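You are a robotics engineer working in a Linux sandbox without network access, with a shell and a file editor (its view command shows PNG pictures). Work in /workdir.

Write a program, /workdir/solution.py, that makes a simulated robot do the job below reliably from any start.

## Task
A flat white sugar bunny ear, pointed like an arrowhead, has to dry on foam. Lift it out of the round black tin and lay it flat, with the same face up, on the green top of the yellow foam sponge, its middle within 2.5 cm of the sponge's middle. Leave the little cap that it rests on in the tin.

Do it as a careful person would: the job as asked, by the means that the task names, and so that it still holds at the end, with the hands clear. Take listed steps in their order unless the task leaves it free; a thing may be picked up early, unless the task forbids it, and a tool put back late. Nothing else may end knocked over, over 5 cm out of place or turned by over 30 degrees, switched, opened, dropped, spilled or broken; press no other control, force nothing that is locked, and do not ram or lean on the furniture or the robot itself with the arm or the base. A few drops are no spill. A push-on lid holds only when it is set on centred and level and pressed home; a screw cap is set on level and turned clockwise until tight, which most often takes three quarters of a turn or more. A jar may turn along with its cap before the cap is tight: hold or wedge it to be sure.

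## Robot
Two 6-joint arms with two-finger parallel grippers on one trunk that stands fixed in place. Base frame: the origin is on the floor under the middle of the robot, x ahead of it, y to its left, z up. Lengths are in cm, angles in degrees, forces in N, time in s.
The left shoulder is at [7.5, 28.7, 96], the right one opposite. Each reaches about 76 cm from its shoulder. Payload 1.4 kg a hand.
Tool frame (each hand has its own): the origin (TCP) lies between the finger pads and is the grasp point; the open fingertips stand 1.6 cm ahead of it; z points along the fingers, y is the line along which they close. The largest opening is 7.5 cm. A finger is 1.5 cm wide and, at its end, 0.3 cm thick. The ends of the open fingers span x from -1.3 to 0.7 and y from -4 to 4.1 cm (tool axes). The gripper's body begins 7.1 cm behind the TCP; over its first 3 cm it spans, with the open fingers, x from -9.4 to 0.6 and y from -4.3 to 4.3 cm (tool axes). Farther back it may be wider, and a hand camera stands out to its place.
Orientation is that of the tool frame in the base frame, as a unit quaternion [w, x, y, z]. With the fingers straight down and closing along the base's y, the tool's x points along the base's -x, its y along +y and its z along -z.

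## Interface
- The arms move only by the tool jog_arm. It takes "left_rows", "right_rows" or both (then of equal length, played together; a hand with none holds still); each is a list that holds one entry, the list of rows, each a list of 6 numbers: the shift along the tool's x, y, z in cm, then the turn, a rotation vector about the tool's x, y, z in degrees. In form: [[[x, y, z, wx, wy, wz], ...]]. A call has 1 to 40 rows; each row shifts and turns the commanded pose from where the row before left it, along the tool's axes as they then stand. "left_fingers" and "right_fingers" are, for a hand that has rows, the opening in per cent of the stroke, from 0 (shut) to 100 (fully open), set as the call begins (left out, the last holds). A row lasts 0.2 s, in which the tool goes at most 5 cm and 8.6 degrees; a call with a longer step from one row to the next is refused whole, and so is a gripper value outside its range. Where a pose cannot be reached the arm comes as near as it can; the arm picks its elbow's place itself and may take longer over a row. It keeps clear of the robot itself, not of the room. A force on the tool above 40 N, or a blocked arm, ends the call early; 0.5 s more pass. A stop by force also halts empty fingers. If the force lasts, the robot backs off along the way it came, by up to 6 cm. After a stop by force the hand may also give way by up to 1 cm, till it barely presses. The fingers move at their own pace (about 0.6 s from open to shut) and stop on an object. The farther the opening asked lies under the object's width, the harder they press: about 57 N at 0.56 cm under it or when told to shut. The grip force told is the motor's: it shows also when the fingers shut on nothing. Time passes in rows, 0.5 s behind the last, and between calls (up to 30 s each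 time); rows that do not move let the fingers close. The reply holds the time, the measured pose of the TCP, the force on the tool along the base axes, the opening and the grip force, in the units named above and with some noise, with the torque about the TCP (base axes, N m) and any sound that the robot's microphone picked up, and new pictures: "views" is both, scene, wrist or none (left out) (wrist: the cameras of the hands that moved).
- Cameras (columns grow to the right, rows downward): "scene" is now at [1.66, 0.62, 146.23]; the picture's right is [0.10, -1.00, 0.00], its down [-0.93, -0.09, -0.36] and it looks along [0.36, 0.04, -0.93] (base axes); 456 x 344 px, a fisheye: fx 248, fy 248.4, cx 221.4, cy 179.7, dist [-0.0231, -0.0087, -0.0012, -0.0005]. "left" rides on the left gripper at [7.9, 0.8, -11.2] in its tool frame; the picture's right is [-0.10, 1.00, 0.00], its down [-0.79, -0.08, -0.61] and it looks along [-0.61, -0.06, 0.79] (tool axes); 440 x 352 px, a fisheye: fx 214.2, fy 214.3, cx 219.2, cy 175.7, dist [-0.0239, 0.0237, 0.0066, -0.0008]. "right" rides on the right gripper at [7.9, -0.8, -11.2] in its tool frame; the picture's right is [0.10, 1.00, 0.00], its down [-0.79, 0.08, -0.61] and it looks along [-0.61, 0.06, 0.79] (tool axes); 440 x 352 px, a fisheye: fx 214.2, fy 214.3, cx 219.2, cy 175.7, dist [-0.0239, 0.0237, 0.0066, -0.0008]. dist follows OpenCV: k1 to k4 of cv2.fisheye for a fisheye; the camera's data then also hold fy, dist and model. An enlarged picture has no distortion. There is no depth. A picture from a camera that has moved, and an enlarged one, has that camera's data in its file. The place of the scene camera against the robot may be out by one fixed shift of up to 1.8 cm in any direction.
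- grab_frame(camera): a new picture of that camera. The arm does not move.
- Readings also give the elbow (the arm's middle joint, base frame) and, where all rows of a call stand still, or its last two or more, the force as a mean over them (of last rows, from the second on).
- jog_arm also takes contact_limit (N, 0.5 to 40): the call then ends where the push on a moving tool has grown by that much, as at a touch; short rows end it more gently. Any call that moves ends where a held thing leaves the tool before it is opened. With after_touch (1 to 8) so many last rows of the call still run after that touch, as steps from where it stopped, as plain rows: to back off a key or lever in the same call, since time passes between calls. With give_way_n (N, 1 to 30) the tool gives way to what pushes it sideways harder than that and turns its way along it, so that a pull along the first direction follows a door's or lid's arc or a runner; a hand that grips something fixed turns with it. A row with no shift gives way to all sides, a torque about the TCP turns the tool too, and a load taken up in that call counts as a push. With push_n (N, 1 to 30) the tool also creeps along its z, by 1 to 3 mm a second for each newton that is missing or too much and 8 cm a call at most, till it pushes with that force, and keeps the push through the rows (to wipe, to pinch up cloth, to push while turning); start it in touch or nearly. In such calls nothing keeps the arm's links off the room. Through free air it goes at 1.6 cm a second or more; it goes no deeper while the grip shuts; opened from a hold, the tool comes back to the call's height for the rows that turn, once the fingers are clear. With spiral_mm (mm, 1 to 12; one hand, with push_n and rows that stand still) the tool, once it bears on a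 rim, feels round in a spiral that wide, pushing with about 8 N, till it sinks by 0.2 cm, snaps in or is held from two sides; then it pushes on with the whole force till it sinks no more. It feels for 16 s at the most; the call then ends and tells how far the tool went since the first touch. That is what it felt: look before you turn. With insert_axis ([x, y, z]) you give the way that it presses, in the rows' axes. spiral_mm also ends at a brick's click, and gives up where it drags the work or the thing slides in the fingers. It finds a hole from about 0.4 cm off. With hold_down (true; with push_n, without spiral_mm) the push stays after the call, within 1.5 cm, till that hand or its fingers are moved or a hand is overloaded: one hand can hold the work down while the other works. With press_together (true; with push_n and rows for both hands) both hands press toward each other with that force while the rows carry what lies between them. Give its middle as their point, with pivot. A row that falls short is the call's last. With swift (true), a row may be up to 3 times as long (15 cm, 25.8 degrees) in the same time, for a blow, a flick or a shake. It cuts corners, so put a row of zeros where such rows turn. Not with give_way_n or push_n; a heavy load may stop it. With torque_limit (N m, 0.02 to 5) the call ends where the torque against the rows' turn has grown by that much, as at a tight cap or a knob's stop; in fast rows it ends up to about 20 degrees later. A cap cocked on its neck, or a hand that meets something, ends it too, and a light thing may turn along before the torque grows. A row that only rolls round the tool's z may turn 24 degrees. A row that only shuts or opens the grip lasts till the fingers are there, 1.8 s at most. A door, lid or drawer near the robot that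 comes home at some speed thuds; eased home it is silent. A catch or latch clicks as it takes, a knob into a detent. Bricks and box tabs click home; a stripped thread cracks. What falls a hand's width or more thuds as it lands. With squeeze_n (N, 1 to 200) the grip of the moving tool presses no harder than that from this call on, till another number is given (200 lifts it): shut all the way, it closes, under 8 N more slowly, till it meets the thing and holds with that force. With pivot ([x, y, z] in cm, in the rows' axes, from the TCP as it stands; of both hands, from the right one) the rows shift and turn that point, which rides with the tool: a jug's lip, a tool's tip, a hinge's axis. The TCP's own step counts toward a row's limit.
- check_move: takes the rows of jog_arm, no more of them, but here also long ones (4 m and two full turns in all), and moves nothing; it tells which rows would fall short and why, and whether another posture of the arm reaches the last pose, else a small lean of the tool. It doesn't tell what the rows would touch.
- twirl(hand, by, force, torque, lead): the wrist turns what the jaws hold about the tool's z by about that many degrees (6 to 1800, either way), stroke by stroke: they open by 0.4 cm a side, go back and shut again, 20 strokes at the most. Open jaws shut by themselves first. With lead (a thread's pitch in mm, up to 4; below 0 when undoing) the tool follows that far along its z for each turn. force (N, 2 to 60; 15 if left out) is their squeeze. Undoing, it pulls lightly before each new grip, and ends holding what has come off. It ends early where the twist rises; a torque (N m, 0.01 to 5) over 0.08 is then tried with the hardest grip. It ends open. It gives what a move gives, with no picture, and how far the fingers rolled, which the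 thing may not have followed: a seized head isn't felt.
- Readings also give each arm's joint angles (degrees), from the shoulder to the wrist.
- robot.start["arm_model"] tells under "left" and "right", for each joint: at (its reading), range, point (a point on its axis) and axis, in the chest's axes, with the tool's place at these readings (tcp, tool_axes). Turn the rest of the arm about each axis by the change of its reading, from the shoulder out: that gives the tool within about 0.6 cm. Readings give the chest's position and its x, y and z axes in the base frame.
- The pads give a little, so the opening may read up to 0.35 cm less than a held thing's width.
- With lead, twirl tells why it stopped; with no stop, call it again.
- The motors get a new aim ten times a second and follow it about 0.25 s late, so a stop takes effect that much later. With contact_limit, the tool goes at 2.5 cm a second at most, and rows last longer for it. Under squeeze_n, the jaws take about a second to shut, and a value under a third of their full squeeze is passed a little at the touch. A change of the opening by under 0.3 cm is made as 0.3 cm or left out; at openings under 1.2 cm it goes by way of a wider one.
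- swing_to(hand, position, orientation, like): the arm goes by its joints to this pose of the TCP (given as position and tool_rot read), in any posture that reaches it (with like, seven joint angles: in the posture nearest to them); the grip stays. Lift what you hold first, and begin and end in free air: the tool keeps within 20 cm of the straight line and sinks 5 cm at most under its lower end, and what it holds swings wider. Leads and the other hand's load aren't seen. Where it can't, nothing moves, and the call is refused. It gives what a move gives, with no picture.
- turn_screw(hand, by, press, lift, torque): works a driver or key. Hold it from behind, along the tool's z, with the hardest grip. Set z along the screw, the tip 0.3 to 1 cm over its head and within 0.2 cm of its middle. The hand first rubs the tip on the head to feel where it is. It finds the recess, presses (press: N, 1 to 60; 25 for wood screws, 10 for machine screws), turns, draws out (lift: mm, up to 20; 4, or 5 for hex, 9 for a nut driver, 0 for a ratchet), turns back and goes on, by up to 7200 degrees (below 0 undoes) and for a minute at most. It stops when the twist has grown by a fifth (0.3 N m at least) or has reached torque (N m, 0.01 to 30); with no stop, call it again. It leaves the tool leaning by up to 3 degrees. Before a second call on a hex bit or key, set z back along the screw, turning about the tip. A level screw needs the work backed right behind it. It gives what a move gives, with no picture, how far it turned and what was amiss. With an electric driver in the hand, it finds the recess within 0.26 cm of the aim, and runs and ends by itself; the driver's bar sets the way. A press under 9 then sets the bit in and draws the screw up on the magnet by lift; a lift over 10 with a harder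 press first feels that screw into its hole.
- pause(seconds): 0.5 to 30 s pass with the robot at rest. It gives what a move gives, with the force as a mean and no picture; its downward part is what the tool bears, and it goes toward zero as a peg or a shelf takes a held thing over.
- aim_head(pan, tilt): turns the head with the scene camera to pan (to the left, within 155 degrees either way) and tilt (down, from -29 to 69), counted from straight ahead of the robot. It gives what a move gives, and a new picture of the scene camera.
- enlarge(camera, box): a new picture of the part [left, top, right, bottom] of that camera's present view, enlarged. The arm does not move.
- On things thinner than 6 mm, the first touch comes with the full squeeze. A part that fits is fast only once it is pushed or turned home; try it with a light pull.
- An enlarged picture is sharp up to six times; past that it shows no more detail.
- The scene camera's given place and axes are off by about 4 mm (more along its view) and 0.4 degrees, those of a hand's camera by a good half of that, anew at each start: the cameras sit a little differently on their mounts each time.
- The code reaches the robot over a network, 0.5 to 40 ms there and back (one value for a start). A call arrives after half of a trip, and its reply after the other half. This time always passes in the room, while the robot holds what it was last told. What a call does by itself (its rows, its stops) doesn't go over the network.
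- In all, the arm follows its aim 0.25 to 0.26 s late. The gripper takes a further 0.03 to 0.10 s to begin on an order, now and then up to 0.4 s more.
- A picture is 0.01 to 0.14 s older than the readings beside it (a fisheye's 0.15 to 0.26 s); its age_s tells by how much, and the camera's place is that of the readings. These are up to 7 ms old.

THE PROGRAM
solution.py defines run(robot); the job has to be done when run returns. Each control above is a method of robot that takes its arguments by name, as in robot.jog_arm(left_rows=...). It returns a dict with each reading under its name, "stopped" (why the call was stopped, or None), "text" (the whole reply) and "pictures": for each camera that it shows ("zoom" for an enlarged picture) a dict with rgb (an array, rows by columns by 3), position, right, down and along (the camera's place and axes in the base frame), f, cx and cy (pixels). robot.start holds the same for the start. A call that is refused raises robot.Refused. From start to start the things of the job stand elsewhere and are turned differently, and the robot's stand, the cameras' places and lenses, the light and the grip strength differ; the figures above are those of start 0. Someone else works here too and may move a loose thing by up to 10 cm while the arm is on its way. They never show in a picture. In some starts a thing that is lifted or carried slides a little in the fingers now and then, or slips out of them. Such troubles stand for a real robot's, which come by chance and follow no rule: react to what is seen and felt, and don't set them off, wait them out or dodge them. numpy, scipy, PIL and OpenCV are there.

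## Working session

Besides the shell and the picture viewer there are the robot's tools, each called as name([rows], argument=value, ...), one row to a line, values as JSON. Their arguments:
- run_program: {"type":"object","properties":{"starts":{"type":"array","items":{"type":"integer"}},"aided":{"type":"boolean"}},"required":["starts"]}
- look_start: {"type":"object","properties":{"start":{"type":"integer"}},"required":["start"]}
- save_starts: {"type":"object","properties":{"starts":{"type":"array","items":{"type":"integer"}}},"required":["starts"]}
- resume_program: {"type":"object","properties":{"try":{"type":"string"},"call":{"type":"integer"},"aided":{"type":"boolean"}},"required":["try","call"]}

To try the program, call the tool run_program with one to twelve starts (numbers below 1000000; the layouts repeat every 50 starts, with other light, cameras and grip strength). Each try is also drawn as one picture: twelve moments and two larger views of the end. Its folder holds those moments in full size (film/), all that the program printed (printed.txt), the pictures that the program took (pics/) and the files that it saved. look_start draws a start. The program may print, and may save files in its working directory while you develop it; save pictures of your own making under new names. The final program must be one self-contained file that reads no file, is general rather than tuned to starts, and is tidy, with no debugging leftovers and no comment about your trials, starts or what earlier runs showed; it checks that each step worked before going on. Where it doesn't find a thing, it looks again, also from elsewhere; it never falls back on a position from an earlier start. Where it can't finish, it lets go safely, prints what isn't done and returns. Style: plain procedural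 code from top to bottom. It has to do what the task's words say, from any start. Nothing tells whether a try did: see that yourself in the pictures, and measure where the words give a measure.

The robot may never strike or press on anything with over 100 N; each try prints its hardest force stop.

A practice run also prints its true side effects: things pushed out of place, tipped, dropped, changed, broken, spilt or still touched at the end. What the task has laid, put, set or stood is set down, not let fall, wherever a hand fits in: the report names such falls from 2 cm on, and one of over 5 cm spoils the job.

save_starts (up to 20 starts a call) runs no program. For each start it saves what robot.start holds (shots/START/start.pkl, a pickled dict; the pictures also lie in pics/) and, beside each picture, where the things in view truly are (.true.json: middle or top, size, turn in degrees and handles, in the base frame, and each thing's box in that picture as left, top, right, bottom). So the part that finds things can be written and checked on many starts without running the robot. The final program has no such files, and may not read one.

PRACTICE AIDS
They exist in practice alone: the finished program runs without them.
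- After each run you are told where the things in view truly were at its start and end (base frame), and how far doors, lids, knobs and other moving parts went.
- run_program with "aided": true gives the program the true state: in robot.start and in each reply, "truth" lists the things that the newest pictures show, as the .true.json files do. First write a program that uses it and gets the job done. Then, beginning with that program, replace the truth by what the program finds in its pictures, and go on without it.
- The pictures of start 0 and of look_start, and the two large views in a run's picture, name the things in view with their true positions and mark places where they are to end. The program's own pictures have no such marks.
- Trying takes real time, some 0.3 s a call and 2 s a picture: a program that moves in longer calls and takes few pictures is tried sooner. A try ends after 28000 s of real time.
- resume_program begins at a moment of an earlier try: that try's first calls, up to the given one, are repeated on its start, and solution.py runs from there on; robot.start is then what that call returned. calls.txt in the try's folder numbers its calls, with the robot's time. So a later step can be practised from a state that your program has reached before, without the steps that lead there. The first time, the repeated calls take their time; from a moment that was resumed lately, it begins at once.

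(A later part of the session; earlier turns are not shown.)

```bash
cd /workdir; sed -n 420,800p dev/main.py
```

```text
    hand.update(shift=fit.x[:3], twist=fit.x[3:])
    print('      located', hand['name'], agree.sum(), fit.x[:3], np.degrees(fit.x[3:]), 'tip', true_pose(hand)[0])  # DBG
    return placed(hand, pic)


def see_fingertip(robot, hand, side):
    """Where one open finger shows on the tool's plane through TIP: (y of its back, z of its end)."""
    step = 0.008
    y, z = np.meshgrid(side * (STROKE / 2 + np.arange(-0.8, 1.6, step)), np.arange(3.4, -1.4, -step))
    tip, axes = true_pose(hand)
    pic = close_up(robot, hand, tip + axes @ ([TIP[0], side * STROKE / 2, 1.0] - hand['tip']))
    tip, axes = true_pose(hand)
    grey = sample(pic, tip + (np.stack([0 * y + TIP[0], y, z], -1) - hand['tip']) @ axes.T).mean(-1)
    dark, light = np.percentile(grey, [3, 70])
    count, labels, stats, _ = cv2.connectedComponentsWithStats((grey < (dark + light) / 2).astype(np.uint8))
    if count < 2 or light < 2 * dark + 20:
        return None
    finger = labels == 1 + np.argmax(stats[1:, cv2.CC_STAT_AREA])
    end = np.argmax(finger.sum(1) >= 5)
    rows = np.arange(end + round(0.3 / step), end + round(1.3 / step))
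    if end < 5 or rows[-1] >= len(finger):
        return None
    back = y[0, -1 - np.argmax(finger[rows, ::-1], 1)]
    if np.std(back - np.polyval(np.polyfit(rows, back, 1), rows)) > 0.01:
        return None
    return np.array([back.mean(), z[end, 0]])


def locate_fingertips(robot, hand):
    """Measure the fingertips' place before the hand's camera, against the bright room."""
    for yaw, tilt in ((0, 68), (25, 70), (-20, 65), (15, 80), (-10, 55)):
        if hand['tip_seen']:
            break
        move(robot, hand, np.array([44, 42 * hand['side'], 103]),
             tool_axes(np.radians(yaw) * hand['side'], np.radians(tilt)), step=4.0)
        set_fingers(robot, hand, STROKE)
        ends = [see_fingertip(robot, hand, side) for side in (-1, 1)]
        if ends[0] is not None and ends[1] is not None:
            seen = np.array([TIP[0], *(ends[0] + ends[1]) / 2])
            tip = hand['eye'] + (seen - hand['eye']) * TIP_SPAN / (ends[1][0] - ends[0][0])
            print('      tips', hand['name'], yaw, tilt, tip)  # DBG
            if np.linalg.norm(tip - TIP) < 1.4:
                hand['tip'], hand['tip_seen'] = tip, True
    return hand['tip_seen']


# ---------------------------------------------------------------- moving a hand

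def jog(robot, hand, rows, **options):
    """Play rows and let the hand come to rest; False if the call ended early."""
    name = hand['name']
    try:
        reply = robot.jog_arm(**{name + '_rows': [rows + [[0.0] * 6] * 2]}, **options)
    except robot.Refused as reason:
        print('A move of the', name, 'hand was refused:', reason)
        hand['aim'] = hand['read']
        return False
    hand['read'], hand['width'] = read_pose(reply, name), reply[name + '_gripper_width']
    if reply['stopped'] or 'out of reach' in reply['text']:
        print('The', name, 'hand stopped early:', reply['stopped'] or 'out of reach')
        print('      ', [l for l in reply['text'].split('\n') if not l.startswith(('left_', 'right_', 'chest', 'head'))], reply[name + '_joint angles'], 'tip', true_pose(hand)[0], 'slack', slack(hand, *true_pose(hand)), slack(hand, *true_pose(dict(hand, read=hand['aim']))))  # DBG
        hand['aim'] = hand['read']
        return False
    return True


def posture(hand, position, axes):
    """The arm at a read pose: (shoulder to wrist in cm, then the elbow's and the wrist's bend and its roll)."""
    wrist = position + axes @ WRIST - hand['pivot']
    out = heading(np.arctan2(wrist[1], wrist[0]))
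    lean = np.arctan2(axes[:, 2] @ out, -axes[2, 2])
    ahead = wrist @ out - hand['shoulder_out'] - WRIST_LINK * np.sin(lean)
    over = wrist[2] + WRIST_LINK * np.cos(lean)
    span = np.hypot(ahead, over)
    elbow = np.arccos(np.clip((span ** 2 - FOREARM ** 2 - UPPER_ARM ** 2) / (2 * UPPER_ARM * FOREARM), -1, 1))
    forearm = np.arctan2(over, ahead) - np.arctan2(UPPER_ARM * np.sin(elbow), FOREARM + UPPER_ARM * np.cos(elbow))
    return span, *np.degrees([elbow, np.pi / 2 + forearm - lean, wrist_roll(hand, wrist + hand['pivot'], axes)])


def aim_at(robot, hand, position, axes, step):
    """Shift the commanded pose along a straight line, by at most step cm a row.

    Rows are shorter where the elbow has to turn fast, or the shoulder would lag and the hand dip."""
    start, now = hand['aim']
    shift, turn = position - start, Rotation.from_matrix(now.T @ axes).as_rotvec()
    parts = np.linspace(0, 1, 31)
    elbows = [posture(hand, start + shift * part, now @ turn_by(turn * part))[1] for part in parts]
    least = max(np.linalg.norm(shift) / step, np.degrees(np.linalg.norm(turn)) / (2 * step), 0.9)
    clock = np.r_[0, np.cumsum(np.maximum(np.abs(np.diff(elbows)) / (1 + step), least * parts[1]))]
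    rows = []
    for share in np.diff(np.interp(np.linspace(0, clock[-1], int(clock[-1]) + 2), clock, parts)):
        rows.append(np.r_[now.T @ shift * share, np.degrees(turn) * share].tolist())
        now = now @ turn_by(turn * share)
    hand['aim'] = position, axes
    return all(jog(robot, hand, rows[i:i + 38]) for i in range(0, len(rows), 38))


def move(robot, hand, tip, axes, step=3.0):
    """Send the fingertips to a pose; they stop up to a centimetre short of it."""
    return aim_at(robot, hand, *pose_to_read(hand, tip, axes), step)


def note_bump(hand):
    print('Something holds the', hand['name'], 'hand up.')
    hand['bumps'] += 1


def nudge(robot, hand, tip):
    """Add what the fingertips lack of a place to the command, which makes up for the arm's lag."""
    aim, axes = hand['aim']
    lack = hand['frame'] @ (tip - true_pose(hand)[0])
    print('         lead', ((aim - hand['read'][0]) @ lack / max(np.linalg.norm(lack), 1e-6)).round(2), np.linalg.norm(lack).round(2))  # DBG
    if (aim - hand['read'][0]) @ lack > 2.2 * np.linalg.norm(lack):
        note_bump(hand)
        return False
    return aim_at(robot, hand, aim + lack, axes, 0.5)


def set_fingers(robot, hand, width, squeeze=200):
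    options = {hand['name'] + '_fingers': 100 * width / STROKE, 'squeeze_n': squeeze}
    return jog(robot, hand, [[0.0] * 6] * 3, **options)


def rise(robot, hand, step=2.0):
    """Bring the fingertips straight up, clear of the tin's rim."""
    tip, axes = true_pose(hand)
    return tip[2] > CARRY_Z - 1 or move(robot, hand, above(hand, tip, axes, CARRY_Z + 0.8), axes, step)


def ease(robot, hand, toward):
    """Go to a high pose on a bearing from the shoulder where all joints are far from their ends."""
    tip = np.array([*(hand['pivot'] + 46 * heading(toward))[:2], RIM_Z + 14])
    return move(robot, hand, tip, tool_axes(toward, np.radians(55)), 3.5)


def travel(robot, hand, tip, axes, step):
    """Move above the things: straight, or else by way of an easy pose."""
    if move(robot, hand, tip, axes, step):
        return True
    ease(robot, hand, bearing(hand, true_pose(hand)[0]))
    return move(robot, hand, tip, axes, step)


def park(robot, hand):
    """Take the hand up and away to its side, out of the scene camera's view of the table."""
    for _ in range(4):
        rise(robot, hand)
        there = true_pose(hand)[0][2] > RIM_Z + 1 and travel(
            robot, hand, np.array([27, 46 * hand['side'], 100]), tool_axes(0, np.radians(15)), 4.0)
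        print('      parked', there, hand['aim'][0] - hand['read'][0])  # DBG
        if there and np.linalg.norm(hand['aim'][0] - hand['read'][0]) < 1.8:
            return
        hand['aim'] = hand['read']      # the command is not where it was thought to be, so start from the hand


# ---------------------------------------------------------------- choosing poses

def slack(hand, tip, axes):
    """How far the arm stays from its limits at a pose; three degrees count as a centimetre."""
    span, _, bend, roll = posture(hand, *pose_to_read(hand, tip, axes))
    return min(UPPER_ARM + FOREARM - span, span - 15, (BEND_LIMIT - bend) / 3, (ROLL_LIMIT - abs(roll)) / 3)


def to_wall(points, tin):
    beside = np.abs(apart(points, tin) - TIN_RADIUS + TIN_WALL / 2) - TIN_WALL / 2
    return np.hypot(np.maximum(beside, 0), np.maximum(points[:, 2] - RIM_Z, 0))


def to_sponge(points, sponge):
    local = (points - sponge[:3]) @ turn_by(sponge[3] * UP)
    return np.linalg.norm(np.maximum(np.c_[np.abs(local[:, :2]) - SPONGE_SIZE / 2, local[:, 2]], 0), axis=1)


def clearance(tip, axes, scene):
    """How far the hand stays from the tin and the sponge, and its camera from the table."""
    balls, radii = tip + (HAND_BALLS[:, :3] - TIP) @ axes.T, HAND_BALLS[:, 3]
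    gaps = to_wall(balls, scene['tin'])
    if tip[2] < SPONGE_TOP_Z - 1.5:
        gaps = np.minimum(gaps, to_sponge(balls, scene['sponge']))
    return min((gaps - radii).min(), balls[0, 2] - radii[0] - TABLE_Z)


def in_sight(ear, eye, scene):
    """Whether a camera at eye sees the ear past the tin and the sponge."""
    line = np.linspace(ear[:3] + EAR_THICKNESS * UP, eye, 50)[3:]
    return to_wall(line, scene['tin']).min() > 0.25 and to_sponge(line, scene['sponge']).min() > 0.2


def above(hand, tip, axes, z):
    """The place at the level z on the way up from tip, drawn in where the arm's reach is short."""
    top = np.array([*tip[:2], z])
    return top - heading(bearing(hand, tip)) * np.clip(2.5 - slack(hand, top, axes), 0, 0.35 * abs(z - tip[2]))


def tightness(hand, tip, axes, scene):
    """A cost that grows as a pose, or the way up from it, nears the arm's limits or a thing."""
    reach = slack(hand, tip, axes)
    room = clearance(tip, axes, scene) if reach > 0.7 else -1
    if room > -0.4:
        top = above(hand, tip, axes, CARRY_Z)
        reach = min(reach, slack(hand, top, axes))
        room = min(room, *(clearance(tip + (top - tip) * part, axes, scene) for part in (0.3, 0.6)))
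    if reach < 0.7 or room < -0.4:
        return np.inf
    return 5 / reach ** 2 + 2.6 / max(room, 0.25) ** 2 + 100 * max(0.25 - room, 0)


def grip(ear, yaw, tilt, depth):
    """Where the fingertips' corners go to have the ear in the middle of the pads, and the width they meet."""
    rim = outline(ear, EAR_RIM)
    across = rim @ heading(yaw + np.pi / 2)
    touch = rim[[across.argmin(), across.argmax()]].mean(0)
    sunk, slope = touch[2] - rim[:, 2].min() + EAR_THICKNESS / 2 + depth, max(abs(np.tan(tilt)), 0.01)
    behind = (min(sunk / slope, 1.3) - sunk * slope) / 2 * heading(yaw)
    if tilt < 0:    # leant backward, the far corners are the lowest
        behind = -behind - FINGER_WIDTH * tool_axes(yaw, tilt)[:, 0]
    return touch - sunk * UP - behind, np.ptp(across)


def cap_in_way(tip, yaw, width, cap):
    """How deep the fingertips' path cuts into the bare cap."""
    path = np.array([tip + ahead * heading(yaw) + side * (width / 2 + out) * heading(yaw + np.pi / 2)
                     for ahead in (0, 0.7, 1.4) for side in (-1, 1) for out in (0, 0.9)])
    return 0 if cap is None else max(0, CAP_RADIUS + 0.4 - apart(path, cap).min())


def grasp_styles(raised):
    """Grasps to choose from: (cost, turn of the hand from the ear's yaw, tilt, cant), in degrees.

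    The cap is wider than the ear but shorter, so on the cap the ear is taken by its two ends, and there
    is room to cant the hand for more reach.  Off a flat top it is best taken by its long sides."""
    if raised:
        return [((skew / 7) ** 2 + ((tilt - 20) / 12) ** 2 + (cant / 8) ** 2, ends + skew, tilt, cant)
                for ends in (90, 270) for skew in range(-16, 17, 8)
                for tilt in np.arange(0, 46, 2.5) for cant in range(-10, 11, 5)]
    turns = ([(abs(skew) / 8, sides + skew) for sides in (0, 180) for skew in range(-45, 46, 15)]
             + [(3 + abs(skew) / 8, ends + skew) for ends in (90, 270) for skew in range(-24, 25, 8)])
    return [(cost + ((tilt - 10) / 12) ** 2 + abs(tilt) / 8 * (60 < turn % 180 < 120), turn, tilt, 0)
            for cost, turn in turns for tilt in np.arange(-20, 46, 2.5)]


def grasp_options(hand, ear, scene):
    """The grasps that this hand has reach and room for: (cost, turn, tilt, cant); one that missed costs more."""
    options = []
    for cost, *angles in grasp_styles(raised=scene['depth'] == DEEP):
        turn, tilt, cant = np.radians(angles)
        tip, width = grip(ear, ear[3] + turn, tilt, scene['depth'])
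        axes = tool_axes(ear[3] + turn, tilt, cant)
        cost += tightness(hand, tip, axes, scene)
        if cost < np.inf:
            eye = tip + axes @ (hand['eye'] - TIP)
            cost += sum(2 * (not in_sight(ear, eye + height * UP, scene)) for height in (0, 1, 2, 4, 7, 12))
            cost += 8 * cap_in_way(tip, ear[3] + turn, width, scene['cap'])
            for place, used in hand['tried']:
                if apart(place, ear) < 2 and np.trace(axes.T @ used) > 2.75:
                    cost = 1.5 * cost + 2
            options.append((cost, turn, tilt, cant))
    return options


def lay_options(hand, spot, scene):
    """Ways to bring the ear to a spot, or a little short of it: (cost, place, yaw, tilt)."""
    toward = bearing(hand, spot[:3])
    options = []
    for short in (0, 0.6, 1.2):
        place = spot[:3] - short * heading(toward)
        for swing in range(-60, 61, 15):
            for tilt in np.radians(np.arange(8, 63, 3)):
                yaw = toward + np.radians(swing)
                cost = tightness(hand, place - 0.5 * heading(yaw), tool_axes(yaw, tilt), scene)
                if cost < np.inf:
                    options.append((cost + (swing / 40) ** 2 + 4 * short ** 2, place, yaw, tilt))
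        if len(options) > 12:
            break
    return options


def best_lay(lays, grasp_tilt):
    """The cheapest way to lay an ear that was taken at grasp_tilt, and its cost; tipping it costs."""
    costs = [lay[0] + (np.degrees(lay[3] - grasp_tilt) / 14) ** 2
             if abs(lay[3] - grasp_tilt) < np.radians(43) else np.inf for lay in lays]
    return (min(costs), lays[np.argmin(costs)]) if costs else (np.inf, None)


def best_grasp(hand, ear, spot, scene):
    """The cheapest grasp from which this hand can go on to the spot: (cost, turn, tilt, cant)."""
    grasps, lays = grasp_options(hand, ear, scene), lay_options(hand, spot, scene)
    onward = {tilt: best_lay(lays, tilt)[0] / 2 for tilt in {grasp[2] for grasp in grasps}}
    return min([(cost + onward[tilt], turn, tilt, cant) for cost, turn, tilt, cant in grasps],
               default=(np.inf, 0, 0, 0))


def relay_spot(hands, scene):
    """A bare spot on the table that both hands reach with ease, or None."""
    spots = [spot for spot in scene['bare'] if apart(spot, scene['tin']) > TIN_RADIUS + 6
             and apart(spot, scene['sponge']) > 11]
    return min(spots, default=None, key=lambda spot: max(apart(spot, hand['pivot']) for hand in hands)
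               + 0.2 * apart(spot, scene['ear']))


def plan(hands, scene):
    """The hand and the spot for the ear's next move: the sponge, or else a stop on the way to it."""
    best_cost, best = np.inf, (None, None)
    for spot, detour in ((scene['sponge'], 0), (relay_spot(hands, scene), 30)):
        if spot is not None and detour < best_cost and (detour == 0 or apart(spot, scene['ear']) > 3):
            costs = [detour + best_grasp(hand, scene['ear'], spot, scene)[0] for hand in hands]
            print('   plan', spot, np.array(costs))  # DBG
            if min(costs) < best_cost:
                best_cost, best = min(costs), (hands[np.argmin(costs)], spot)
    return best


# ---------------------------------------------------------------- the steps of the job

def find_ear(scene, pics, leeway):
    """Look for the ear in pictures and set it on the level of what it lies on."""
    fits = [(*fit_ear(pic, shape, CAP_TOP_Z, leeway), pic) for shape in (PINK_INSET, EAR_RIM) for pic in pics]
    score, ear, pic = max(fits, key=lambda fit: fit[0])
    print('      ear scores', np.array([fit[0] for fit in fits]))  # DBG
    if score < 0.76:
        return
    pixel = project(pic, ear[:3])
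    on_cap = scene['cap'] is None or apart(on_level(pic, pixel, CAP_TOP_Z), scene['cap']) < 1.8
    level = CAP_TOP_Z if on_cap else TIN_FLOOR_Z
    ray = np.array([on_level(pic, pixel, z) for z in np.linspace(SPONGE_TOP_Z, TABLE_Z + 1, 9)])
    if to_sponge(ray, scene['sponge']).min() < 0.3:
        level = SPONGE_TOP_Z
    elif apart(on_level(pic, pixel, level), scene['tin']) > TIN_RADIUS:
        level = TABLE_Z
    scene.update(ear=np.r_[on_level(pic, pixel, level), ear[3], 0, 0], pink_up=shows_pink(pic, ear),
                 depth=DEEP if level == CAP_TOP_Z else SHALLOW)


def look_over_table(robot, pan, tilt):
    """What the scene camera shows of the table and the things; None without the tin or the sponge."""
    lens = robot.aim_head(pan=pan, tilt=tilt)['pictures']['scene']
    pics = [enlarge_at(robot, 'scene', lens, [48, y, TABLE_Z], 75) for y in (-27, 0, 27)]
    tin, sponge, view = find_tin(pics), find_sponge(pics), top_view(pics, TABLE_Z)
    if tin is None or sponge is None:
        print('The', 'tin' if tin is None else 'sponge', 'is not seen.')
        return None
    scene = {'tin': tin, 'sponge': sponge, 'cap': find_cap(pics, tin), 'ear': None,
             'grain': grain_marks(view), 'bare': bare_spots(view)}
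    find_ear(scene, pics, FAR_OFF)
    print('   scene tin', scene['tin'], 'sponge', scene['sponge'], 'ear', scene['ear'], scene.get('pink_up'))  # DBG
    return scene


def look_by_hand(robot, hand, scene):
    """Look into the places that the tin and the sponge hide from the scene camera."""
    for thing, back in ((scene['tin'], 8), (scene['sponge'], 0), (scene['tin'], -8)):
        toward = bearing(hand, thing[:3])
        for roll in (-87, 87):
            axes = tool_axes(toward, np.radians(35)) @ turn_by(np.radians(roll) * UP)
            eye = np.array([*thing[:2], CARRY_Z + 15]) - back * heading(toward)
            tip = eye + axes @ (hand['tip'] - hand['eye'])
            if scene['ear'] is None and slack(hand, tip, axes) > 1 and move(robot, hand, tip, axes, 4.0):
                pic = locate_hand(robot, hand, scene)
                if pic is not None:
                    find_ear(scene, [pic], LYING)
    park(robot, hand)


def survey(robot, hands):
    """Take the hands away and find the things, with the head and then the hands; None if one is missing."""
    for hand in hands:
        park(robot, hand)
    scene = None
    for pan, tilt in ((0, 55), (14, 64), (-14, 46)):
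        seen = look_over_table(robot, pan, tilt)
        scene = scene if seen is None else seen
        if scene is not None and scene['ear'] is not None:
            break
    if scene is None:
        return None
    for hand in hands:
        locate_hand(robot, hand, scene)
        if scene['ear'] is None:
            look_by_hand(robot, hand, scene)
    return None if scene['ear'] is None else scene
```

```bash
cd /workdir; sed -n 800,1200p dev/main.py
```

```text
def vantage(hand, tip, axes, ear, yaw, scene):
    """The fingertips' place, shifted ahead as far as the hand's camera needs to see all of the ear."""
    near_side = ear[:3] - heading(yaw)
    for ahead in range(0, 13, 3):
        view = tip + ahead * heading(yaw)
        if slack(hand, view, axes) > 0.5 and in_sight(near_side, view + axes @ (hand['eye'] - TIP), scene):
            return view
    return tip


def approach(robot, hand, scene, spot):
    """Come down over the ear in stages, looking at each; gives (ear, turn, tilt) or None."""
    ear = scene['ear']
    _, turn, tilt, cant = best_grasp(hand, ear, spot, scene)
    seen_close = False
    for stage, z in enumerate((CARRY_Z + 2, CARRY_Z + 1, ear[2] + 6, ear[2] + 3)):
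        axes = tool_axes(ear[3] + turn, tilt, cant)
        tip, width = grip(ear, ear[3] + turn, tilt, scene['depth'])
        goal = above(hand, tip, axes, z)
        if stage == 0:
            goal = vantage(hand, goal, axes, ear, ear[3] + turn, scene)
        if not (travel if stage < 2 else move)(robot, hand, goal, axes, 3.0):
            return None
        print('      arrived', true_pose(hand)[0] - goal)  # DBG
        if stage >= 2 and true_pose(hand)[0][2] > z + 2:
            note_bump(hand)
            return None
        if stage == 0:
            locate_hand(robot, hand, scene)
        elif stage == 1:
            set_fingers(robot, hand, width + 1.3)
        pic = close_up(robot, hand, ear[:3])
        score, seen = fit_ear(pic, PINK_INSET, ear[2], LYING)
        if score < 0.6:
            score, seen = fit_ear(pic, EAR_RIM, ear[2], LYING)
        print('   approach', round(z, 1), seen, round(score, 2))  # DBG
        if score < 0.45 or np.linalg.norm(seen[:3] - ear[:3]) > 2.5:
            may_be_hidden = stage in (1, 2) or seen_close or not in_sight(ear, pic['position'], scene)
            if scene['depth'] == DEEP or not may_be_hidden:
                print('The ear is not where it was seen.')
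                return None
            continue
        seen_close = stage >= 2
        scene['pink_up'] |= shows_pink(pic, seen)
        if score < 0.62:
            continue
        hand['shift'] = hand['shift'] + ear[:3] - seen[:3]
        turn += np.pi * round((ear[3] - seen[3]) / np.pi)
        ear = np.r_[ear[:3], seen[3:]]
        if stage == 0:
            cost, turn, tilt, cant = best_grasp(hand, ear, spot, scene)
            print('   grasp', hand['name'], round(cost, 2), np.degrees([turn, tilt, cant]), 'slack', slack(hand, grip(ear, ear[3] + turn, tilt, scene['depth'])[0], tool_axes(ear[3] + turn, tilt, cant)).round(1))  # DBG
            if cost == np.inf:
                return None
    return ear, turn, tilt


def track(robot, hand, ear, leeway, within):
    """The ear's pose as the hand's camera now shows its pink inset near the given pose, or None."""
    score, seen = fit_ear(close_up(robot, hand, ear[:3]), PINK_INSET, ear[2], leeway)
    print('      see', seen, round(score, 2), 'w', hand['width'], 'tip-ear', true_pose(hand)[0] - (ear if score < 0.6 else seen)[:3])  # DBG
    return seen if score > 0.6 and np.linalg.norm(seen[:3] - ear[:3]) < within else None


def pinch(robot, hand, ear, yaw, tilt, depth, leeway):
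    """Lower the fingertips on either side of the ear and shut them.

    Gives the ear's mid-level rim about the fingertips, in tool axes, or None."""
    for height in (1.4, 1.1, 1.1, 1.1, 0.5, 0, -0.1, -0.1):
        tip = true_pose(hand)[0]
        goal, width = grip(ear, yaw, tilt, depth)
        if height == 1.1 and apart(goal, tip) < 0.2:
            continue
        if height < 0 and tip[2] < goal[2] + 0.12:
            break
        goal[2] = min(goal[2] + height, tip[2] - 0.35 * (height == 0))
        if height < 1.4:    # a stretched arm overshoots small sideways steps
            goal[:2] = tip[:2] + 0.6 * (goal - tip)[:2]
        if not nudge(robot, hand, goal):
            return None
        seen = track(robot, hand, ear, leeway, 0.7)
        ear = ear if seen is None else seen
    if seen is None and ear[2] < CAP_TOP_Z - 0.5:    # the height is not sure, so go on down to the hard top
        for _ in range(2):
            nudge(robot, hand, true_pose(hand)[0] - 0.25 * UP)
            print('      feel', true_pose(hand)[0] - ear[:3])  # DBG
    set_fingers(robot, hand, 0, SQUEEZE)
    for _ in range(5):
        if hand['width'] > width + 0.05:    # the fingertips bear too hard on the top to slide over it
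            print('      stalled', hand['width'], width, true_pose(hand)[0] - ear[:3])  # DBG
            nudge(robot, hand, true_pose(hand)[0] + 0.2 * UP)
    track(robot, hand, ear, leeway, 0.7)  # DBG
    if not (1.8 < hand['width'] < 2.4 or 2.9 < hand['width'] < 3.7):    # its sides or its ends, but not the cap
        print('The fingers did not close on the ear alone.')
        return None
    tip, axes = true_pose(hand)
    rim = (outline(ear, (*EAR_RIM[:2], EAR_THICKNESS / 2)) - tip) @ axes
    return rim - [0, rim[:, 1].mean(), 0]


def holding(hand):
    return hand['width'] > 1.2


def lift(robot, hand):
    """Raise the held ear clear of the tin's rim; False if it stays behind or does not get that high."""
    tip, axes = true_pose(hand)
    nudge(robot, hand, above(hand, tip, axes, tip[2] + 3.2))
    print('   lifted', hand['width'])  # DBG
    if holding(hand):
        move(robot, hand, above(hand, tip, axes, CARRY_Z), axes, 2.0)
    print('   risen', hand['width'], true_pose(hand)[0])  # DBG
    return holding(hand) and true_pose(hand)[0][2] > RIM_Z + 1.5


def take_over(robot, hand, ear, yaw):
    """Come up to the ear that the other hand holds and pinch it between that hand's fingers."""
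    for height in (8, 5, 3):
        tip, width = grip(ear, yaw, TAKER_TILT, DEEP)
        if not move(robot, hand, tip + height * UP, tool_axes(yaw, TAKER_TILT)):
            return None
        if height == 8:
            set_fingers(robot, hand, width + 1.3)
        ear = track(robot, hand, ear, HELD, 3.0)
        if ear is None:
            print('The pink face does not show on the other side.')
            return None
    return pinch(robot, hand, ear, yaw, TAKER_TILT, DEEP, HELD)


def turn_over(robot, giver, taker, rim, tilt):
    """Hold the ear up on edge and let the other hand take it from its pink side; gives its rim there."""
    side = taker['side']
    swing, quarter = turn_by(np.radians(15) * side * UP), turn_by([side * np.pi / 2, 0, 0])
    ease(robot, taker, np.radians(20) * side)
    ease(robot, giver, np.radians(30) * side)
    taken = None
    meeting = np.array([45, 20 * side, RIM_Z + 11])
    if move(robot, giver, meeting, swing @ quarter @ tool_axes(0, tilt)) and holding(giver):
        taker['frame'] = swing @ quarter.T
        tip, axes = true_pose(giver)
        points = (tip + rim @ axes.T) @ taker['frame']
        middle = points.mean(0)
        ear = np.r_[middle - EAR_THICKNESS / 2 * UP, np.arctan2(*(points[0] - middle)[1::-1]), 0, 0]
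        taken = take_over(robot, taker, ear, side * np.pi / 2)
        taker['frame'] = np.eye(3)
    empty, full = (taker, giver) if taken is None else (giver, taker)
    set_fingers(robot, empty, 5.0)
    tip, axes = true_pose(empty)
    move(robot, empty, tip - axes[:, 2] * max(0, 7 - np.linalg.norm(tip - true_pose(full)[0])), axes, 1.5)
    ease(robot, empty, np.radians(20) * empty['side'])
    park(robot, empty)
    ease(robot, full, np.radians(30) * empty['side'])
    return taken


def sponge_as_seen(pic, sponge):
    """The sponge's pose from a hand's picture: the known one if the picture fits it, None if it shows none."""
    if pic is None or pic['position'][2] < SPONGE_TOP_Z + 6:
        return None
    top = to_sponge(map_grid(SPONGE_TOP_Z).reshape(-1, 3), sponge) < 0.01
    print('      share', np.mean(greenness([pic], SPONGE_TOP_Z).ravel()[top] > 0.12).round(2), find_sponge([pic]))  # DBG
    if np.mean(greenness([pic], SPONGE_TOP_Z).ravel()[top] > 0.12) > 0.8:
        return sponge
    seen = find_sponge([pic])
    if seen is None or apart(seen, sponge) > 12:
        return None
    slant = apart(pic['position'], seen) / (pic['position'][2] - SPONGE_TOP_Z)
    return seen if apart(seen, sponge) > 1 + 0.7 * slant else sponge    # a grazing view is less sure


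def follow_sponge(robot, hand, scene, low):
    """Check the sponge's place from the hand, or else with the head; True if the hand has to come again."""
    sponge = sponge_as_seen(locate_hand(robot, hand, scene), scene['sponge'])
    print('      sponge', sponge, 'w', hand['width'])  # DBG
    if sponge is None and not low and not scene.get('looked again'):
        scene['looked again'] = True
        ease(robot, hand, np.radians(20) * hand['side'])
        seen = look_over_table(robot, 0, 55)
        if seen is not None:
            scene['sponge'][:] = seen['sponge']
        return True
    if sponge is None or sponge is scene['sponge']:
        return False
    scene['sponge'][:] = sponge
    return True


def set_down(robot, hand, goal):
    """Sink in ever shorter steps and let the ear go just short of the goal; pressing would shove the sponge."""
    nudge(robot, hand, np.r_[goal[:2], min(goal[2] + 2, true_pose(hand)[0][2])])
    for _ in range(8):
        tip = true_pose(hand)[0]
        print('      down', tip - goal, hand['width'])  # DBG
        gap = tip[2] - goal[2]
        if gap < 0.55 or not holding(hand) or not nudge(robot, hand, tip - max(0.4 * gap, 0.25) * UP):
            break
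    if not holding(hand) or true_pose(hand)[0][2] > goal[2] + 1.5:
        rise(robot, hand)
        return False
    set_fingers(robot, hand, hand['width'] + 1.6)
    return True


def way_down(hand, hover, axes, scene):
    """A bare place beside the sponge from which the hand can cross to hover on its level, or else hover itself.

    An ear that slips while it is over the sponge then has only a short way to fall."""
    start = true_pose(hand)[0]
    places = [np.r_[spot[:2], hover[2]] for spot in scene['bare']
              if 7 < apart(spot, hover) < 13 and apart(spot, start) < apart(hover, start) + 1]
    for place in sorted(places, key=lambda place: apart(place, start) + 1.5 * apart(place, hover)):
        path = [above(hand, place, axes, CARRY_Z), *np.linspace(place, hover, 4, endpoint=False)]
        if all(clearance(tip, axes, scene) > 2 and slack(hand, tip, axes) > 1 for tip in path):
            return place
    return hover


def lay(robot, hand, scene, spot, rim, grasp_tilt):
    """Carry the ear to the spot and set it down there; False if that did not work."""
    low = False
    for _ in range(10):
        cost, way = best_lay(lay_options(hand, spot, scene), grasp_tilt)
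        if cost == np.inf:
            return False
        _, place, yaw, tilt = way
        print('   lay', round(cost, 2), place, np.degrees([yaw, tilt]))  # DBG
        axes = tool_axes(yaw, tilt)
        about = rim @ axes.T
        goal = place - [*about.mean(0)[:2], min(about[:, 2].min() - EAR_THICKNESS / 2, 0)]
        hover = above(hand, goal, axes, goal[2] + 2.5)
        if not low:
            beside = way_down(hand, hover, axes, scene) if spot is scene['sponge'] else hover
            print('   beside', beside - hover, clearance(beside, axes, scene).round(1), clearance(hover, axes, scene).round(1))  # DBG
            there = travel(robot, hand, above(hand, beside, axes, CARRY_Z), axes, 2.5)
        else:
            there = apart(beside, hover) < 3 or move(robot, hand, beside, axes, 2.5)
            print('   sunk', true_pose(hand)[0] - goal)  # DBG
            there = there and move(robot, hand, hover, axes, 2.0)
            print('   crossed', true_pose(hand)[0] - goal)  # DBG
        if not holding(hand):
            return False
        if spot is not scene['sponge']:
            locate_hand(robot, hand, scene)
        elif follow_sponge(robot, hand, scene, low):
            there = False
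        if there and low:
            return set_down(robot, hand, goal)
        low = there
        if not there:
            rise(robot, hand)
    return False


def put_back(robot, hand, tip, axes):
    """Return the held ear to the pose that it was taken from."""
    if true_pose(hand)[0][2] > RIM_Z + 1.5:
        travel(robot, hand, above(hand, tip, axes, CARRY_Z), axes, 2.5)
    move(robot, hand, above(hand, tip, axes, tip[2] + 2.5), axes, 2.0)
    set_down(robot, hand, tip)


def move_ear(robot, hands, scene):
    """Take the ear one move toward lying pink face up on the sponge; True if it was set down."""
    hand, spot = plan(hands, scene)
    if hand is None:
        print('Neither hand can get at the ear.')
        return False
    other = hands[1] if hand is hands[0] else hands[0]
    way = approach(robot, hand, scene, spot) if locate_fingertips(robot, hand) else None
    hand['tried'].append((scene['ear'], true_pose(hand)[1]))
    if way is None:
        return False
    ear, turn, tilt = way
    relay, face_down = relay_spot(hands, scene), not scene['pink_up'] and scene['depth'] != DEEP
    if face_down and (abs(np.sin(turn)) > 0.6 or tilt < 0) and relay is not None and apart(relay, ear) > 3:
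        spot, face_down = relay, False      # turning it over needs a square grip, so first bring it into the open
    if face_down:
        locate_fingertips(robot, other)
    rim = pinch(robot, hand, ear, ear[3] + turn, tilt, scene['depth'], LYING)
    taken_from = true_pose(hand)
    if rim is not None and lift(robot, hand):
        taken = turn_over(robot, hand, other, rim, tilt) if face_down else None
        if taken is not None:
            hand, rim, tilt, spot = other, taken, TAKER_TILT, scene['sponge']
        for place in (spot, relay if spot is scene['sponge'] else scene['sponge']):
            if place is not None and holding(hand) and lay(robot, hand, scene, place, rim, tilt):
                return True
    if rim is not None and holding(hand):
        print('The ear cannot be carried on and is put back.')
        put_back(robot, hand, *taken_from)
    set_fingers(robot, hand, 4.7)
    return False


def pink_face_up(robot, hands, scene):
    """Whether the pink face is up, as it was in the tin; a hand looks closely if the head does not see it."""
    hand, spot = (None, None) if scene['pink_up'] else plan(hands, scene)
    if hand is not None:
        approach(robot, hand, scene, spot)
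        park(robot, hand)
    return scene['pink_up']


def run(robot):
    hands = [new_hand(robot.start, name) for name in ('left', 'right')]
    laid = False
    for attempts_left in range(8, -1, -1):
        scene = survey(robot, hands)
        if scene is None:
            print('Not done: the ear, the tin or the sponge could not be found.')
            return
        off_middle = apart(scene['ear'], scene['sponge'])
        if laid and off_middle < 1.9 and pink_face_up(robot, hands, scene):
            print('Done: the ear lies pink face up on the sponge, %.1f cm from its middle.' % off_middle)
            if scene['cap'] is None:
                print('Not confirmed: the cap could not be seen in the tin.')
            return
        if attempts_left == 0 or sum(hand['bumps'] for hand in hands) > 3:    # more bumps would shove things about
            break
        laid = move_ear(robot, hands, scene)
    print('Not done: the ear has not been laid face up on the middle of the sponge.')
```

```bash
cd /workdir; cat runs/070_start41/calls.txt | cut -c1-220; ls runs/070_start41; ls dev; cat dev/mk.py
```

```text
1 2.9 s jog_arm
2 5.5 s jog_arm
3 6.6 s aim_head
4 6.6 s enlarge
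5 6.6 s enlarge
6 6.6 s enlarge
7 8.7 s grab_frame
8 9.0 s grab_frame
9 12.2 s jog_arm
10 13.8 s jog_arm
11 13.8 s enlarge
12 13.8 s enlarge
13 19.9 s jog_arm
14 19.9 s grab_frame
15 20.2 s enlarge
16 21.7 s jog_arm
17 23.4 s jog_arm
18 23.4 s enlarge
19 24.8 s jog_arm
20 24.8 s enlarge
21 26.2 s jog_arm
22 26.2 s enlarge
23 28.4 s jog_arm
24 28.4 s enlarge
25 29.8 s jog_arm
26 29.8 s enlarge
27 31.0 s jog_arm
28 31.0 s enlarge
29 32.4 s jog_arm
30 32.4 s enlarge
31 35.0 s jog_arm
32 37.3 s jog_arm
33 39.0 s jog_arm
34 43.1 s jog_arm
35 46.0 s jog_arm
36 49.4 s jog_arm
37 51.7 s jog_arm
38 52.8 s jog_arm
39 57.1 s jog_arm
40 58.2 s aim_head
41 58.2 s enlarge
42 58.2 s enlarge
43 58.2 s enlarge
44 60.2 s grab_frame
45 60.5 s grab_frame
46 63.5 s jog_arm
47 65.0 s jog_arm
48 65.0 s enlarge
49 65.0 s enlarge
50 71.1 s jog_arm
51 71.1 s grab_frame
52 71.5 s enlarge
53 72.9 s jog_arm
54 74.6 s jog_arm
55 74.6 s enlarge
56 76.2 s jog_arm
57 76.2 s enlarge
58 77.6 s jog_arm
59 77.7 s enlarge
60 79.5 s jog_arm
61 79.5 s enlarge
62 80.8 s jog_arm
63 80.8 s enlarge
64 82.2 s jog_arm
65 82.2 s enlarge
66 83.6 s jog_arm
67 83.6 s enlarge
68 84.7 s jog_arm
69 85.8 s jog_arm
70 90.0 s jog_arm
71 91.9 s jog_arm
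72 94.2 s jog_arm
73 98.9 s jog_arm
74 100.0 s jog_arm
75 101.1 s aim_head
76 101.1 s enlarge
77 101.1 s enlarge
78 101.1 s enlarge
79 103.1 s grab_frame
80 103.3 s grab_frame
81 110.0 s jog_arm
82 110.0 s grab_frame
83 110.2 s enlarge
84 111.5 s jog_arm
85 113.2 s jog_arm
86 113.2 s enlarge
87 114.8 s jog_arm
88 114.8 s enlarge
89 116.2 s jog_arm
90 116.3 s enlarge
91 118.1 s jog_arm
92 118.1 s enlarge
93 119.4 s jog_arm
94 119.4 s enlarge
95 120.6 s jog_arm
96 120.6 s enlarge
97 122.0 s jog_arm
98 122.0 s enlarge
99 123.1 s jog_arm
100 124.2 s jog_arm
101 127.8 s jog_arm
102 129.7 s jog_arm
103 132.0 s jog_arm
104 136.7 s jog_arm
105 137.8 s jog_arm
106 138.8 s aim_head
107 138.9 s enlarge
108 138.9 s enlarge
109 138.9 s enlarge
110 140.8 s grab_frame
111 141.1 s grab_frame
112 148.0 s jog_arm
113 148.0 s grab_frame
114 148.2 s enlarge
115 149.5 s jog_arm
116 151.2 s jog_arm
117 151.2 s enlarge
118 152.8 s jog_arm
119 152.8 s enlarge
120 154.2 s jog_arm
121 154.2 s enlarge
122 156.1 s jog_arm
123 156.1 s enlarge
124 157.4 s jog_arm
125 157.4 s enlarge
126 159.0 s jog_arm
127 159.0 s enlarge
128 160.2 s jog_arm
129 161.3 s jog_arm
130 164.0 s jog_arm
131 166.3 s jog_arm
132 168.2 s jog_arm
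133 170.6 s jog_arm
134 174.5 s jog_arm
135 178.4 s jog_arm
136 183.9 s jog_arm
137 185.4 s jog_arm
138 185.4 s enlarge
139 186.8 s jog_arm
140 186.8 s enlarge
141 188.0 s jog_arm
142 188.0 s enlarge
143 189.8 s jog_arm
144 189.8 s enlarge
145 191.2 s jog_arm
146 191.2 s enlarge
147 192.6 s jog_arm
148 192.7 s enlarge
149 193.8 s jog_arm
150 193.9 s enlarge
151 196.2 s jog_arm
152 198.0 s jog_arm
153 200.1 s jog_arm
154 204.6 s jog_arm
155 206.7 s jog_arm
156 211.2 s jog_arm
157 214.3 s jog_arm
158 216.9 s jog_arm
159 218.0 s jog_arm
160 222.3 s jog_arm
161 223.3 s aim_head
162 223.4 s enlarge
163 223.4 s enlarge
164 223.4 s enlarge
165 227.2 s aim_head
166 227.2 s enlarge
167 227.2 s enlarge
168 227.2 s enlarge
169 231.8 s aim_head
170 231.8 s enlarge
171 231.8 s enlarge
172 231.8 s enlarge
173 234.6 s grab_frame
174 236.0 s jog_arm
175 236.0 s grab_frame
176 240.0 s jog_arm
177 240.0 s grab_frame
178 246.6 s jog_arm
179 246.6 s grab_frame
180 250.8 s jog_arm
calls.txt
film
film.png
pics
printed.txt
solution.py
a.png
b.png
core.py
core_old.py
exp.py
final_v9.py
layouts.pkl
lib.py
loc.py
m0.png
m12.png
m24.png
main.py
main_v1.py
main_v10.py
main_v11.py
main_v2.py
main_v3.py
main_v4.py
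main_v5.py
main_v6.py
main_v7.py
main_v8.py
main_v9.py
mk.py
mont.py
o.txt
ov.py
p_back.py
p_drop.py
p_flip.py
p_high.py
p_moved.py
p_moved2.py
p_slide.py
p_sq.py
p_sq7.py
s2.py
shape.py
shape2.py
summ.py
t_cap.py
t_cmp.py
t_cover.py
t_face.py
t_face2.py
t_face3.py
t_len.py
t_meet.py
t_meet2.py
t_pink.py
t_plan.py
t_plan2.py
t_rim.py
t_rim2.py
t_scene.py
t_shape.py
t_slide.py
t_tip.py
t_top.py
util.py
v.png
v2.png
"""solution.py = a dev program with its prints sent to log.txt and its close-ups kept for tests."""
import sys
s=open('dev/main.py').read()+''.join('\n\n'+open(f).read() for f in sys.argv[1:])
s=s.replace('def run(robot):','def job(robot):')
s+='''

def run(robot):
    import builtins, traceback, pickle
    out, shots = [], []
    def log(*a):
        line = ' '.join(str(x) for x in a)
        out.append(line)
        if line[:1].isupper():
            builtins.print(line[:150])
    plain = close_up
    def kept(robot, hand, point, *a, **k):
        pic = plain(robot, hand, point, *a, **k)
        shots.append(dict(pic, rgb=cv2.imencode('.png', pic['rgb'])[1], point=np.array(point), tip=true_pose(hand), width=hand['width'], line=len(out)))
        return pic
    globals().update(print=log, close_up=kept)
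    if 'patch' in globals():
        patch(robot)
    try:
        job(robot)
    except Exception:
        log('Crash', traceback.format_exc()[-140:])
        out.append(traceback.format_exc())
    open('log.txt', 'w').write('\\n'.join(out) + '\\n')
    pickle.dump(shots, open('shots.pkl', 'wb'))
'''
open('solution.py','w').write(s)
```

```bash
cd /workdir; cp solution.py dev/final_v11.py; python dev/mk.py; cat dev/summ.py; cat dev/s2.py; cat dev/p_drop.py; cat dev/p_flip.py
```

```text
import sys,glob,re
for d in sorted(glob.glob(f'runs/{sys.argv[1]}_start*')):
    L=open(d+'/log.txt').read().split('\n'); o=[]
    for i,l in enumerate(L):
        t=l.strip()
        if t.startswith('grasp'): o.append('\n     '+re.sub(' +',' ',t[6:]))
        elif t.startswith('see'):
            m=re.search(r'tip-ear \[(.*)\]',t).group(1).split(); o.append(('?' if 'None' in t else '')+'%.1f'%float(m[2]))
        elif t.startswith('lifted'): o.append('w'+t[7:])
        elif t.startswith('risen'): o.append('r'+t.split()[1])
        elif t.startswith('lay'):
            x='L'+re.sub(' +',' ',t[t.rindex('['):])
            if o[-1]!=x: o.append(x)
        elif t.startswith('down'):
            m=re.search(r'\[(.*)\]',t).group(1).split(); o.append('d%.1f'%float(m[2]))
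        elif t.startswith('stalled'): o.append('STALL')
        elif t.startswith('NOT'): o.append('NOLOC')
        elif l[:1].isupper(): o.append('|'+t[:44]+'|')
    print(d[5:],' '.join(o).lstrip())
import sys,glob,re
for d in sorted(glob.glob(f'runs/{sys.argv[1]}_start*')):
    o=[]
    for l in open(d+'/log.txt').read().split('\n'):
        t=re.sub(' +',' ',l.strip())
        if t.startswith(('beside','crossed','share')): o.append(t)
        elif t.startswith('sponge'): o.append('SP-None' if 'None' in t else 'sp'+' '.join(re.search(r'\[(.*)\]',t).group(1).split()[:2]))
        elif t.startswith('scene'): o.append('scene'+' '.join(re.search(r'sponge \[(.*?)\]',t).group(1).split()[:2]))
        elif t.startswith('lay'):
            x='L'+t[t.rindex('['):]
            if not any(y.startswith('L') for y in o): o.append(x)
        elif t.startswith('down'): o.append('d'+re.search(r'\[(.*)\]',t).group(1).split()[2])
        elif l[:1].isupper(): o.append('|'+t[:40]+'|')
    print(d[5:],' '.join(o))
def patch(robot):
    plain_lay, flags = lay, {'first': True}
    rng = np.random.default_rng(SEED + int(robot.start['pictures']['scene']['rgb'].sum() % 9973))
    def my_lay(robot, hand, scene, spot, rim, tilt):
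        if not flags['first']:
            return plain_lay(robot, hand, scene, spot, rim, tilt)
        flags['first'] = False
        _, (_, place, yaw, t) = best_lay(lay_options(hand, spot, scene), tilt)
        tip, axes = true_pose(hand)
        goal, turn = np.r_[place[:2], CARRY_Z], Rotation.from_matrix(axes.T @ tool_axes(yaw, t)).as_rotvec()
        u = rng.uniform(0.0, 0.9)
        move(robot, hand, tip + (goal - tip) * u, axes @ turn_by(turn * u))
        now = hand['aim'][1]
        step = now.T @ (goal - tip) / np.linalg.norm(goal - tip) * 2
        spin = rng.uniform(-4, 4, 3)
        robot.jog_arm(**{hand['name'] + '_rows': [[[*step, *spin]] * 2], hand['name'] + '_fingers': 60})
        hand['aim'] = hand['aim'][0] + now @ step * 2, now @ turn_by(np.radians(spin) * 2)
        jog(robot, hand, [])
        hand['width'] = 0
        print('Dropped at', round(u, 2), true_pose(hand)[0])
        return False
    globals().update(lay=my_lay)
SEED = 3
def patch(robot):
    plain_move, plain_fit, plain_pink, plain_pinch = move_ear, fit_ear, shows_pink, pinch
    flags = {'first': False, 'blind': False, 'n': 0}
    def my_move(robot, hands, scene, face_known):
        flags['n'] += 1
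        if flags['n'] == 1:
            plain_move(robot, hands, scene, face_known)
            flags['first'] = True
            return 'loose'
        if not flags['first']:
            return plain_move(robot, hands, scene, face_known)
        scene['pink_up'] = False
        r = plain_move(robot, hands, scene, False)
        print('First move', r)
        flags['first'] = r == 'untouched'
        return 'loose'
    def my_fit(pic, shape, level, leeway):
        if flags['first'] and leeway is HELD:
            return (0, None) if flags['blind'] else plain_fit(pic, EAR_RIM, level, leeway)
        return plain_fit(pic, shape, level, leeway)
    def my_pinch(*a):
        flags['blind'] = True
        r = plain_pinch(*a)
        flags['blind'] = False
        return r
    globals().update(move_ear=my_move, fit_ear=my_fit, pinch=my_pinch, shows_pink=lambda p, e: plain_pink(p, e) and not flags['first'])
```

run_program(starts=[41,141,241,341,44,144,244])

```text
start 41: the program ran to its end; ended at 69 s after 51 calls; force stops 0; side effects: none; picture: runs/071_start41/film.png
truly, at the start (base frame, cm): sugar bunny ear middle [61.0, -17.0, 77.7], turned 0.0 degrees; sponge middle [67.5, 10.5, 77.6]; cake tin middle [61.0, -17.0, 79.7], turned -90.0 degrees
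truly, at the end (base frame, cm): sugar bunny ear middle [66.0, 10.2, 79.4], turned -43.0 degrees; sponge middle [66.8, 10.8, 77.6]
truly, parts that move: golden syrup bottle flip lid turns from 0 (shut) to 150 (open) degrees: -0 at the start, -0 to -0 on the way, -0 at the end
Done: the ear lies pink face up on the sponge, 0.8 cm from its middle.

start 141: the program ran to its end; ended at 68 s after 51 calls; force stops 0; side effects: none; picture: runs/071_start141/film.png
truly, at the start (base frame, cm): sugar bunny ear middle [61.0, -17.0, 77.7], turned 0.0 degrees; sponge middle [67.5, 10.5, 77.6]; cake tin middle [61.0, -17.0, 79.7], turned -90.0 degrees
truly, at the end (base frame, cm): sugar bunny ear middle [66.4, 10.0, 79.4], turned -52.0 degrees; sponge middle [67.3, 10.4, 77.6]
truly, parts that move: golden syrup bottle flip lid turns from 0 (shut) to 150 (open) degrees: -0 at the start, -0 to -0 on the way, -0 at the end
Done: the ear lies pink face up on the sponge, 0.9 cm from its middle.

start 241: the program ran to its end; ended at 85 s after 61 calls; force stops 0; side effects: none; picture: runs/071_start241/film.png
truly, at the start (base frame, cm): sugar bunny ear middle [61.0, -17.0, 77.7], turned 0.0 degrees; sponge middle [67.5, 10.5, 77.6]; cake tin middle [61.0, -17.0, 79.7], turned -90.0 degrees
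truly, at the end (base frame, cm): sugar bunny ear middle [66.2, 9.9, 79.4], turned -49.0 degrees; sponge middle [67.3, 10.4, 77.6]
truly, parts that move: golden syrup bottle flip lid turns from 0 (shut) to 150 (open) degrees: -0 at the start, -0 to -0 on the way, -0 at the end
Done: the ear lies pink face up on the sponge, 0.9 cm from its middle.

start 341: the program ran to its end; ended at 69 s after 53 calls; force stops 0; side effects: none; picture: runs/071_start341/film.png
truly, at the start (base frame, cm): sugar bunny ear middle [61.0, -17.0, 77.7], turned 0.0 degrees; sponge middle [67.5, 10.5, 77.6]
truly, at the end (base frame, cm): sugar bunny ear middle [66.1, 9.9, 79.4], turned -51.0 degrees; sponge middle [67.5, 10.4, 77.6]
truly, parts that move: golden syrup bottle flip lid turns from 0 (shut) to 150 (open) degrees: -0 at the start, -0 to -0 on the way, -0 at the end
Done: the ear lies pink face up on the sponge, 1.0 cm from its middle.

start 44: the program ran to its end; ended at 74 s after 58 calls; force stops 0; side effects: none; picture: runs/071_start44/film.png
truly, at the start (base frame, cm): sugar bunny ear middle [55.3, -17.0, 77.7], turned 0.0 degrees; sponge middle [61.6, 20.1, 77.6]; cake tin middle [55.3, -17.0, 79.7], turned -90.0 degrees
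truly, at the end (base frame, cm): sugar bunny ear middle [60.2, 18.5, 79.4], turned -39.0 degrees; sponge middle [61.7, 19.9, 77.6]
truly, parts that move: golden syrup bottle flip lid turns from 0 (shut) to 150 (open) degrees: -0 at the start, -0 to -0 on the way, -0 at the end
Done: the ear lies pink face up on the sponge, 1.7 cm from its middle.

start 144: the program ran to its end; ended at 168 s after 114 calls; force stops 0; side effects: none; picture: runs/071_start144/film.png
truly, at the start (base frame, cm): sugar bunny ear middle [55.3, -17.0, 77.7], turned 0.0 degrees; sponge middle [61.6, 20.1, 77.6]; cake tin middle [55.3, -17.0, 79.7], turned -90.0 degrees
truly, at the end (base frame, cm): sugar bunny ear middle [61.8, 20.0, 79.4], turned -14.0 degrees; sponge middle [61.4, 20.2, 77.6]
truly, parts that move: golden syrup bottle flip lid turns from 0 (shut) to 150 (open) degrees: -0 at the start, -0 to -0 on the way, -0 at the end
Done: the ear lies pink face up on the sponge, 0.8 cm from its middle.

start 244: the program ran to its end; ended at 87 s after 57 calls; force stops 0; side effects: none; picture: runs/071_start244/film.png
truly, at the start (base frame, cm): sugar bunny ear middle [55.3, -17.0, 77.7], turned 0.0 degrees; sponge middle [61.6, 20.1, 77.6]; cake tin middle [55.3, -17.0, 79.7], turned -90.0 degrees
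truly, at the end (base frame, cm): sugar bunny ear middle [60.0, 18.4, 79.4], turned -40.0 degrees; sponge middle [61.9, 19.7, 77.6]
truly, parts that move: golden syrup bottle flip lid turns from 0 (shut) to 150 (open) degrees: -0 at the start, -0 to -0 on the way, -0 at the end
Done: the ear lies pink face up on the sponge, 1.9 cm from its middle.
```

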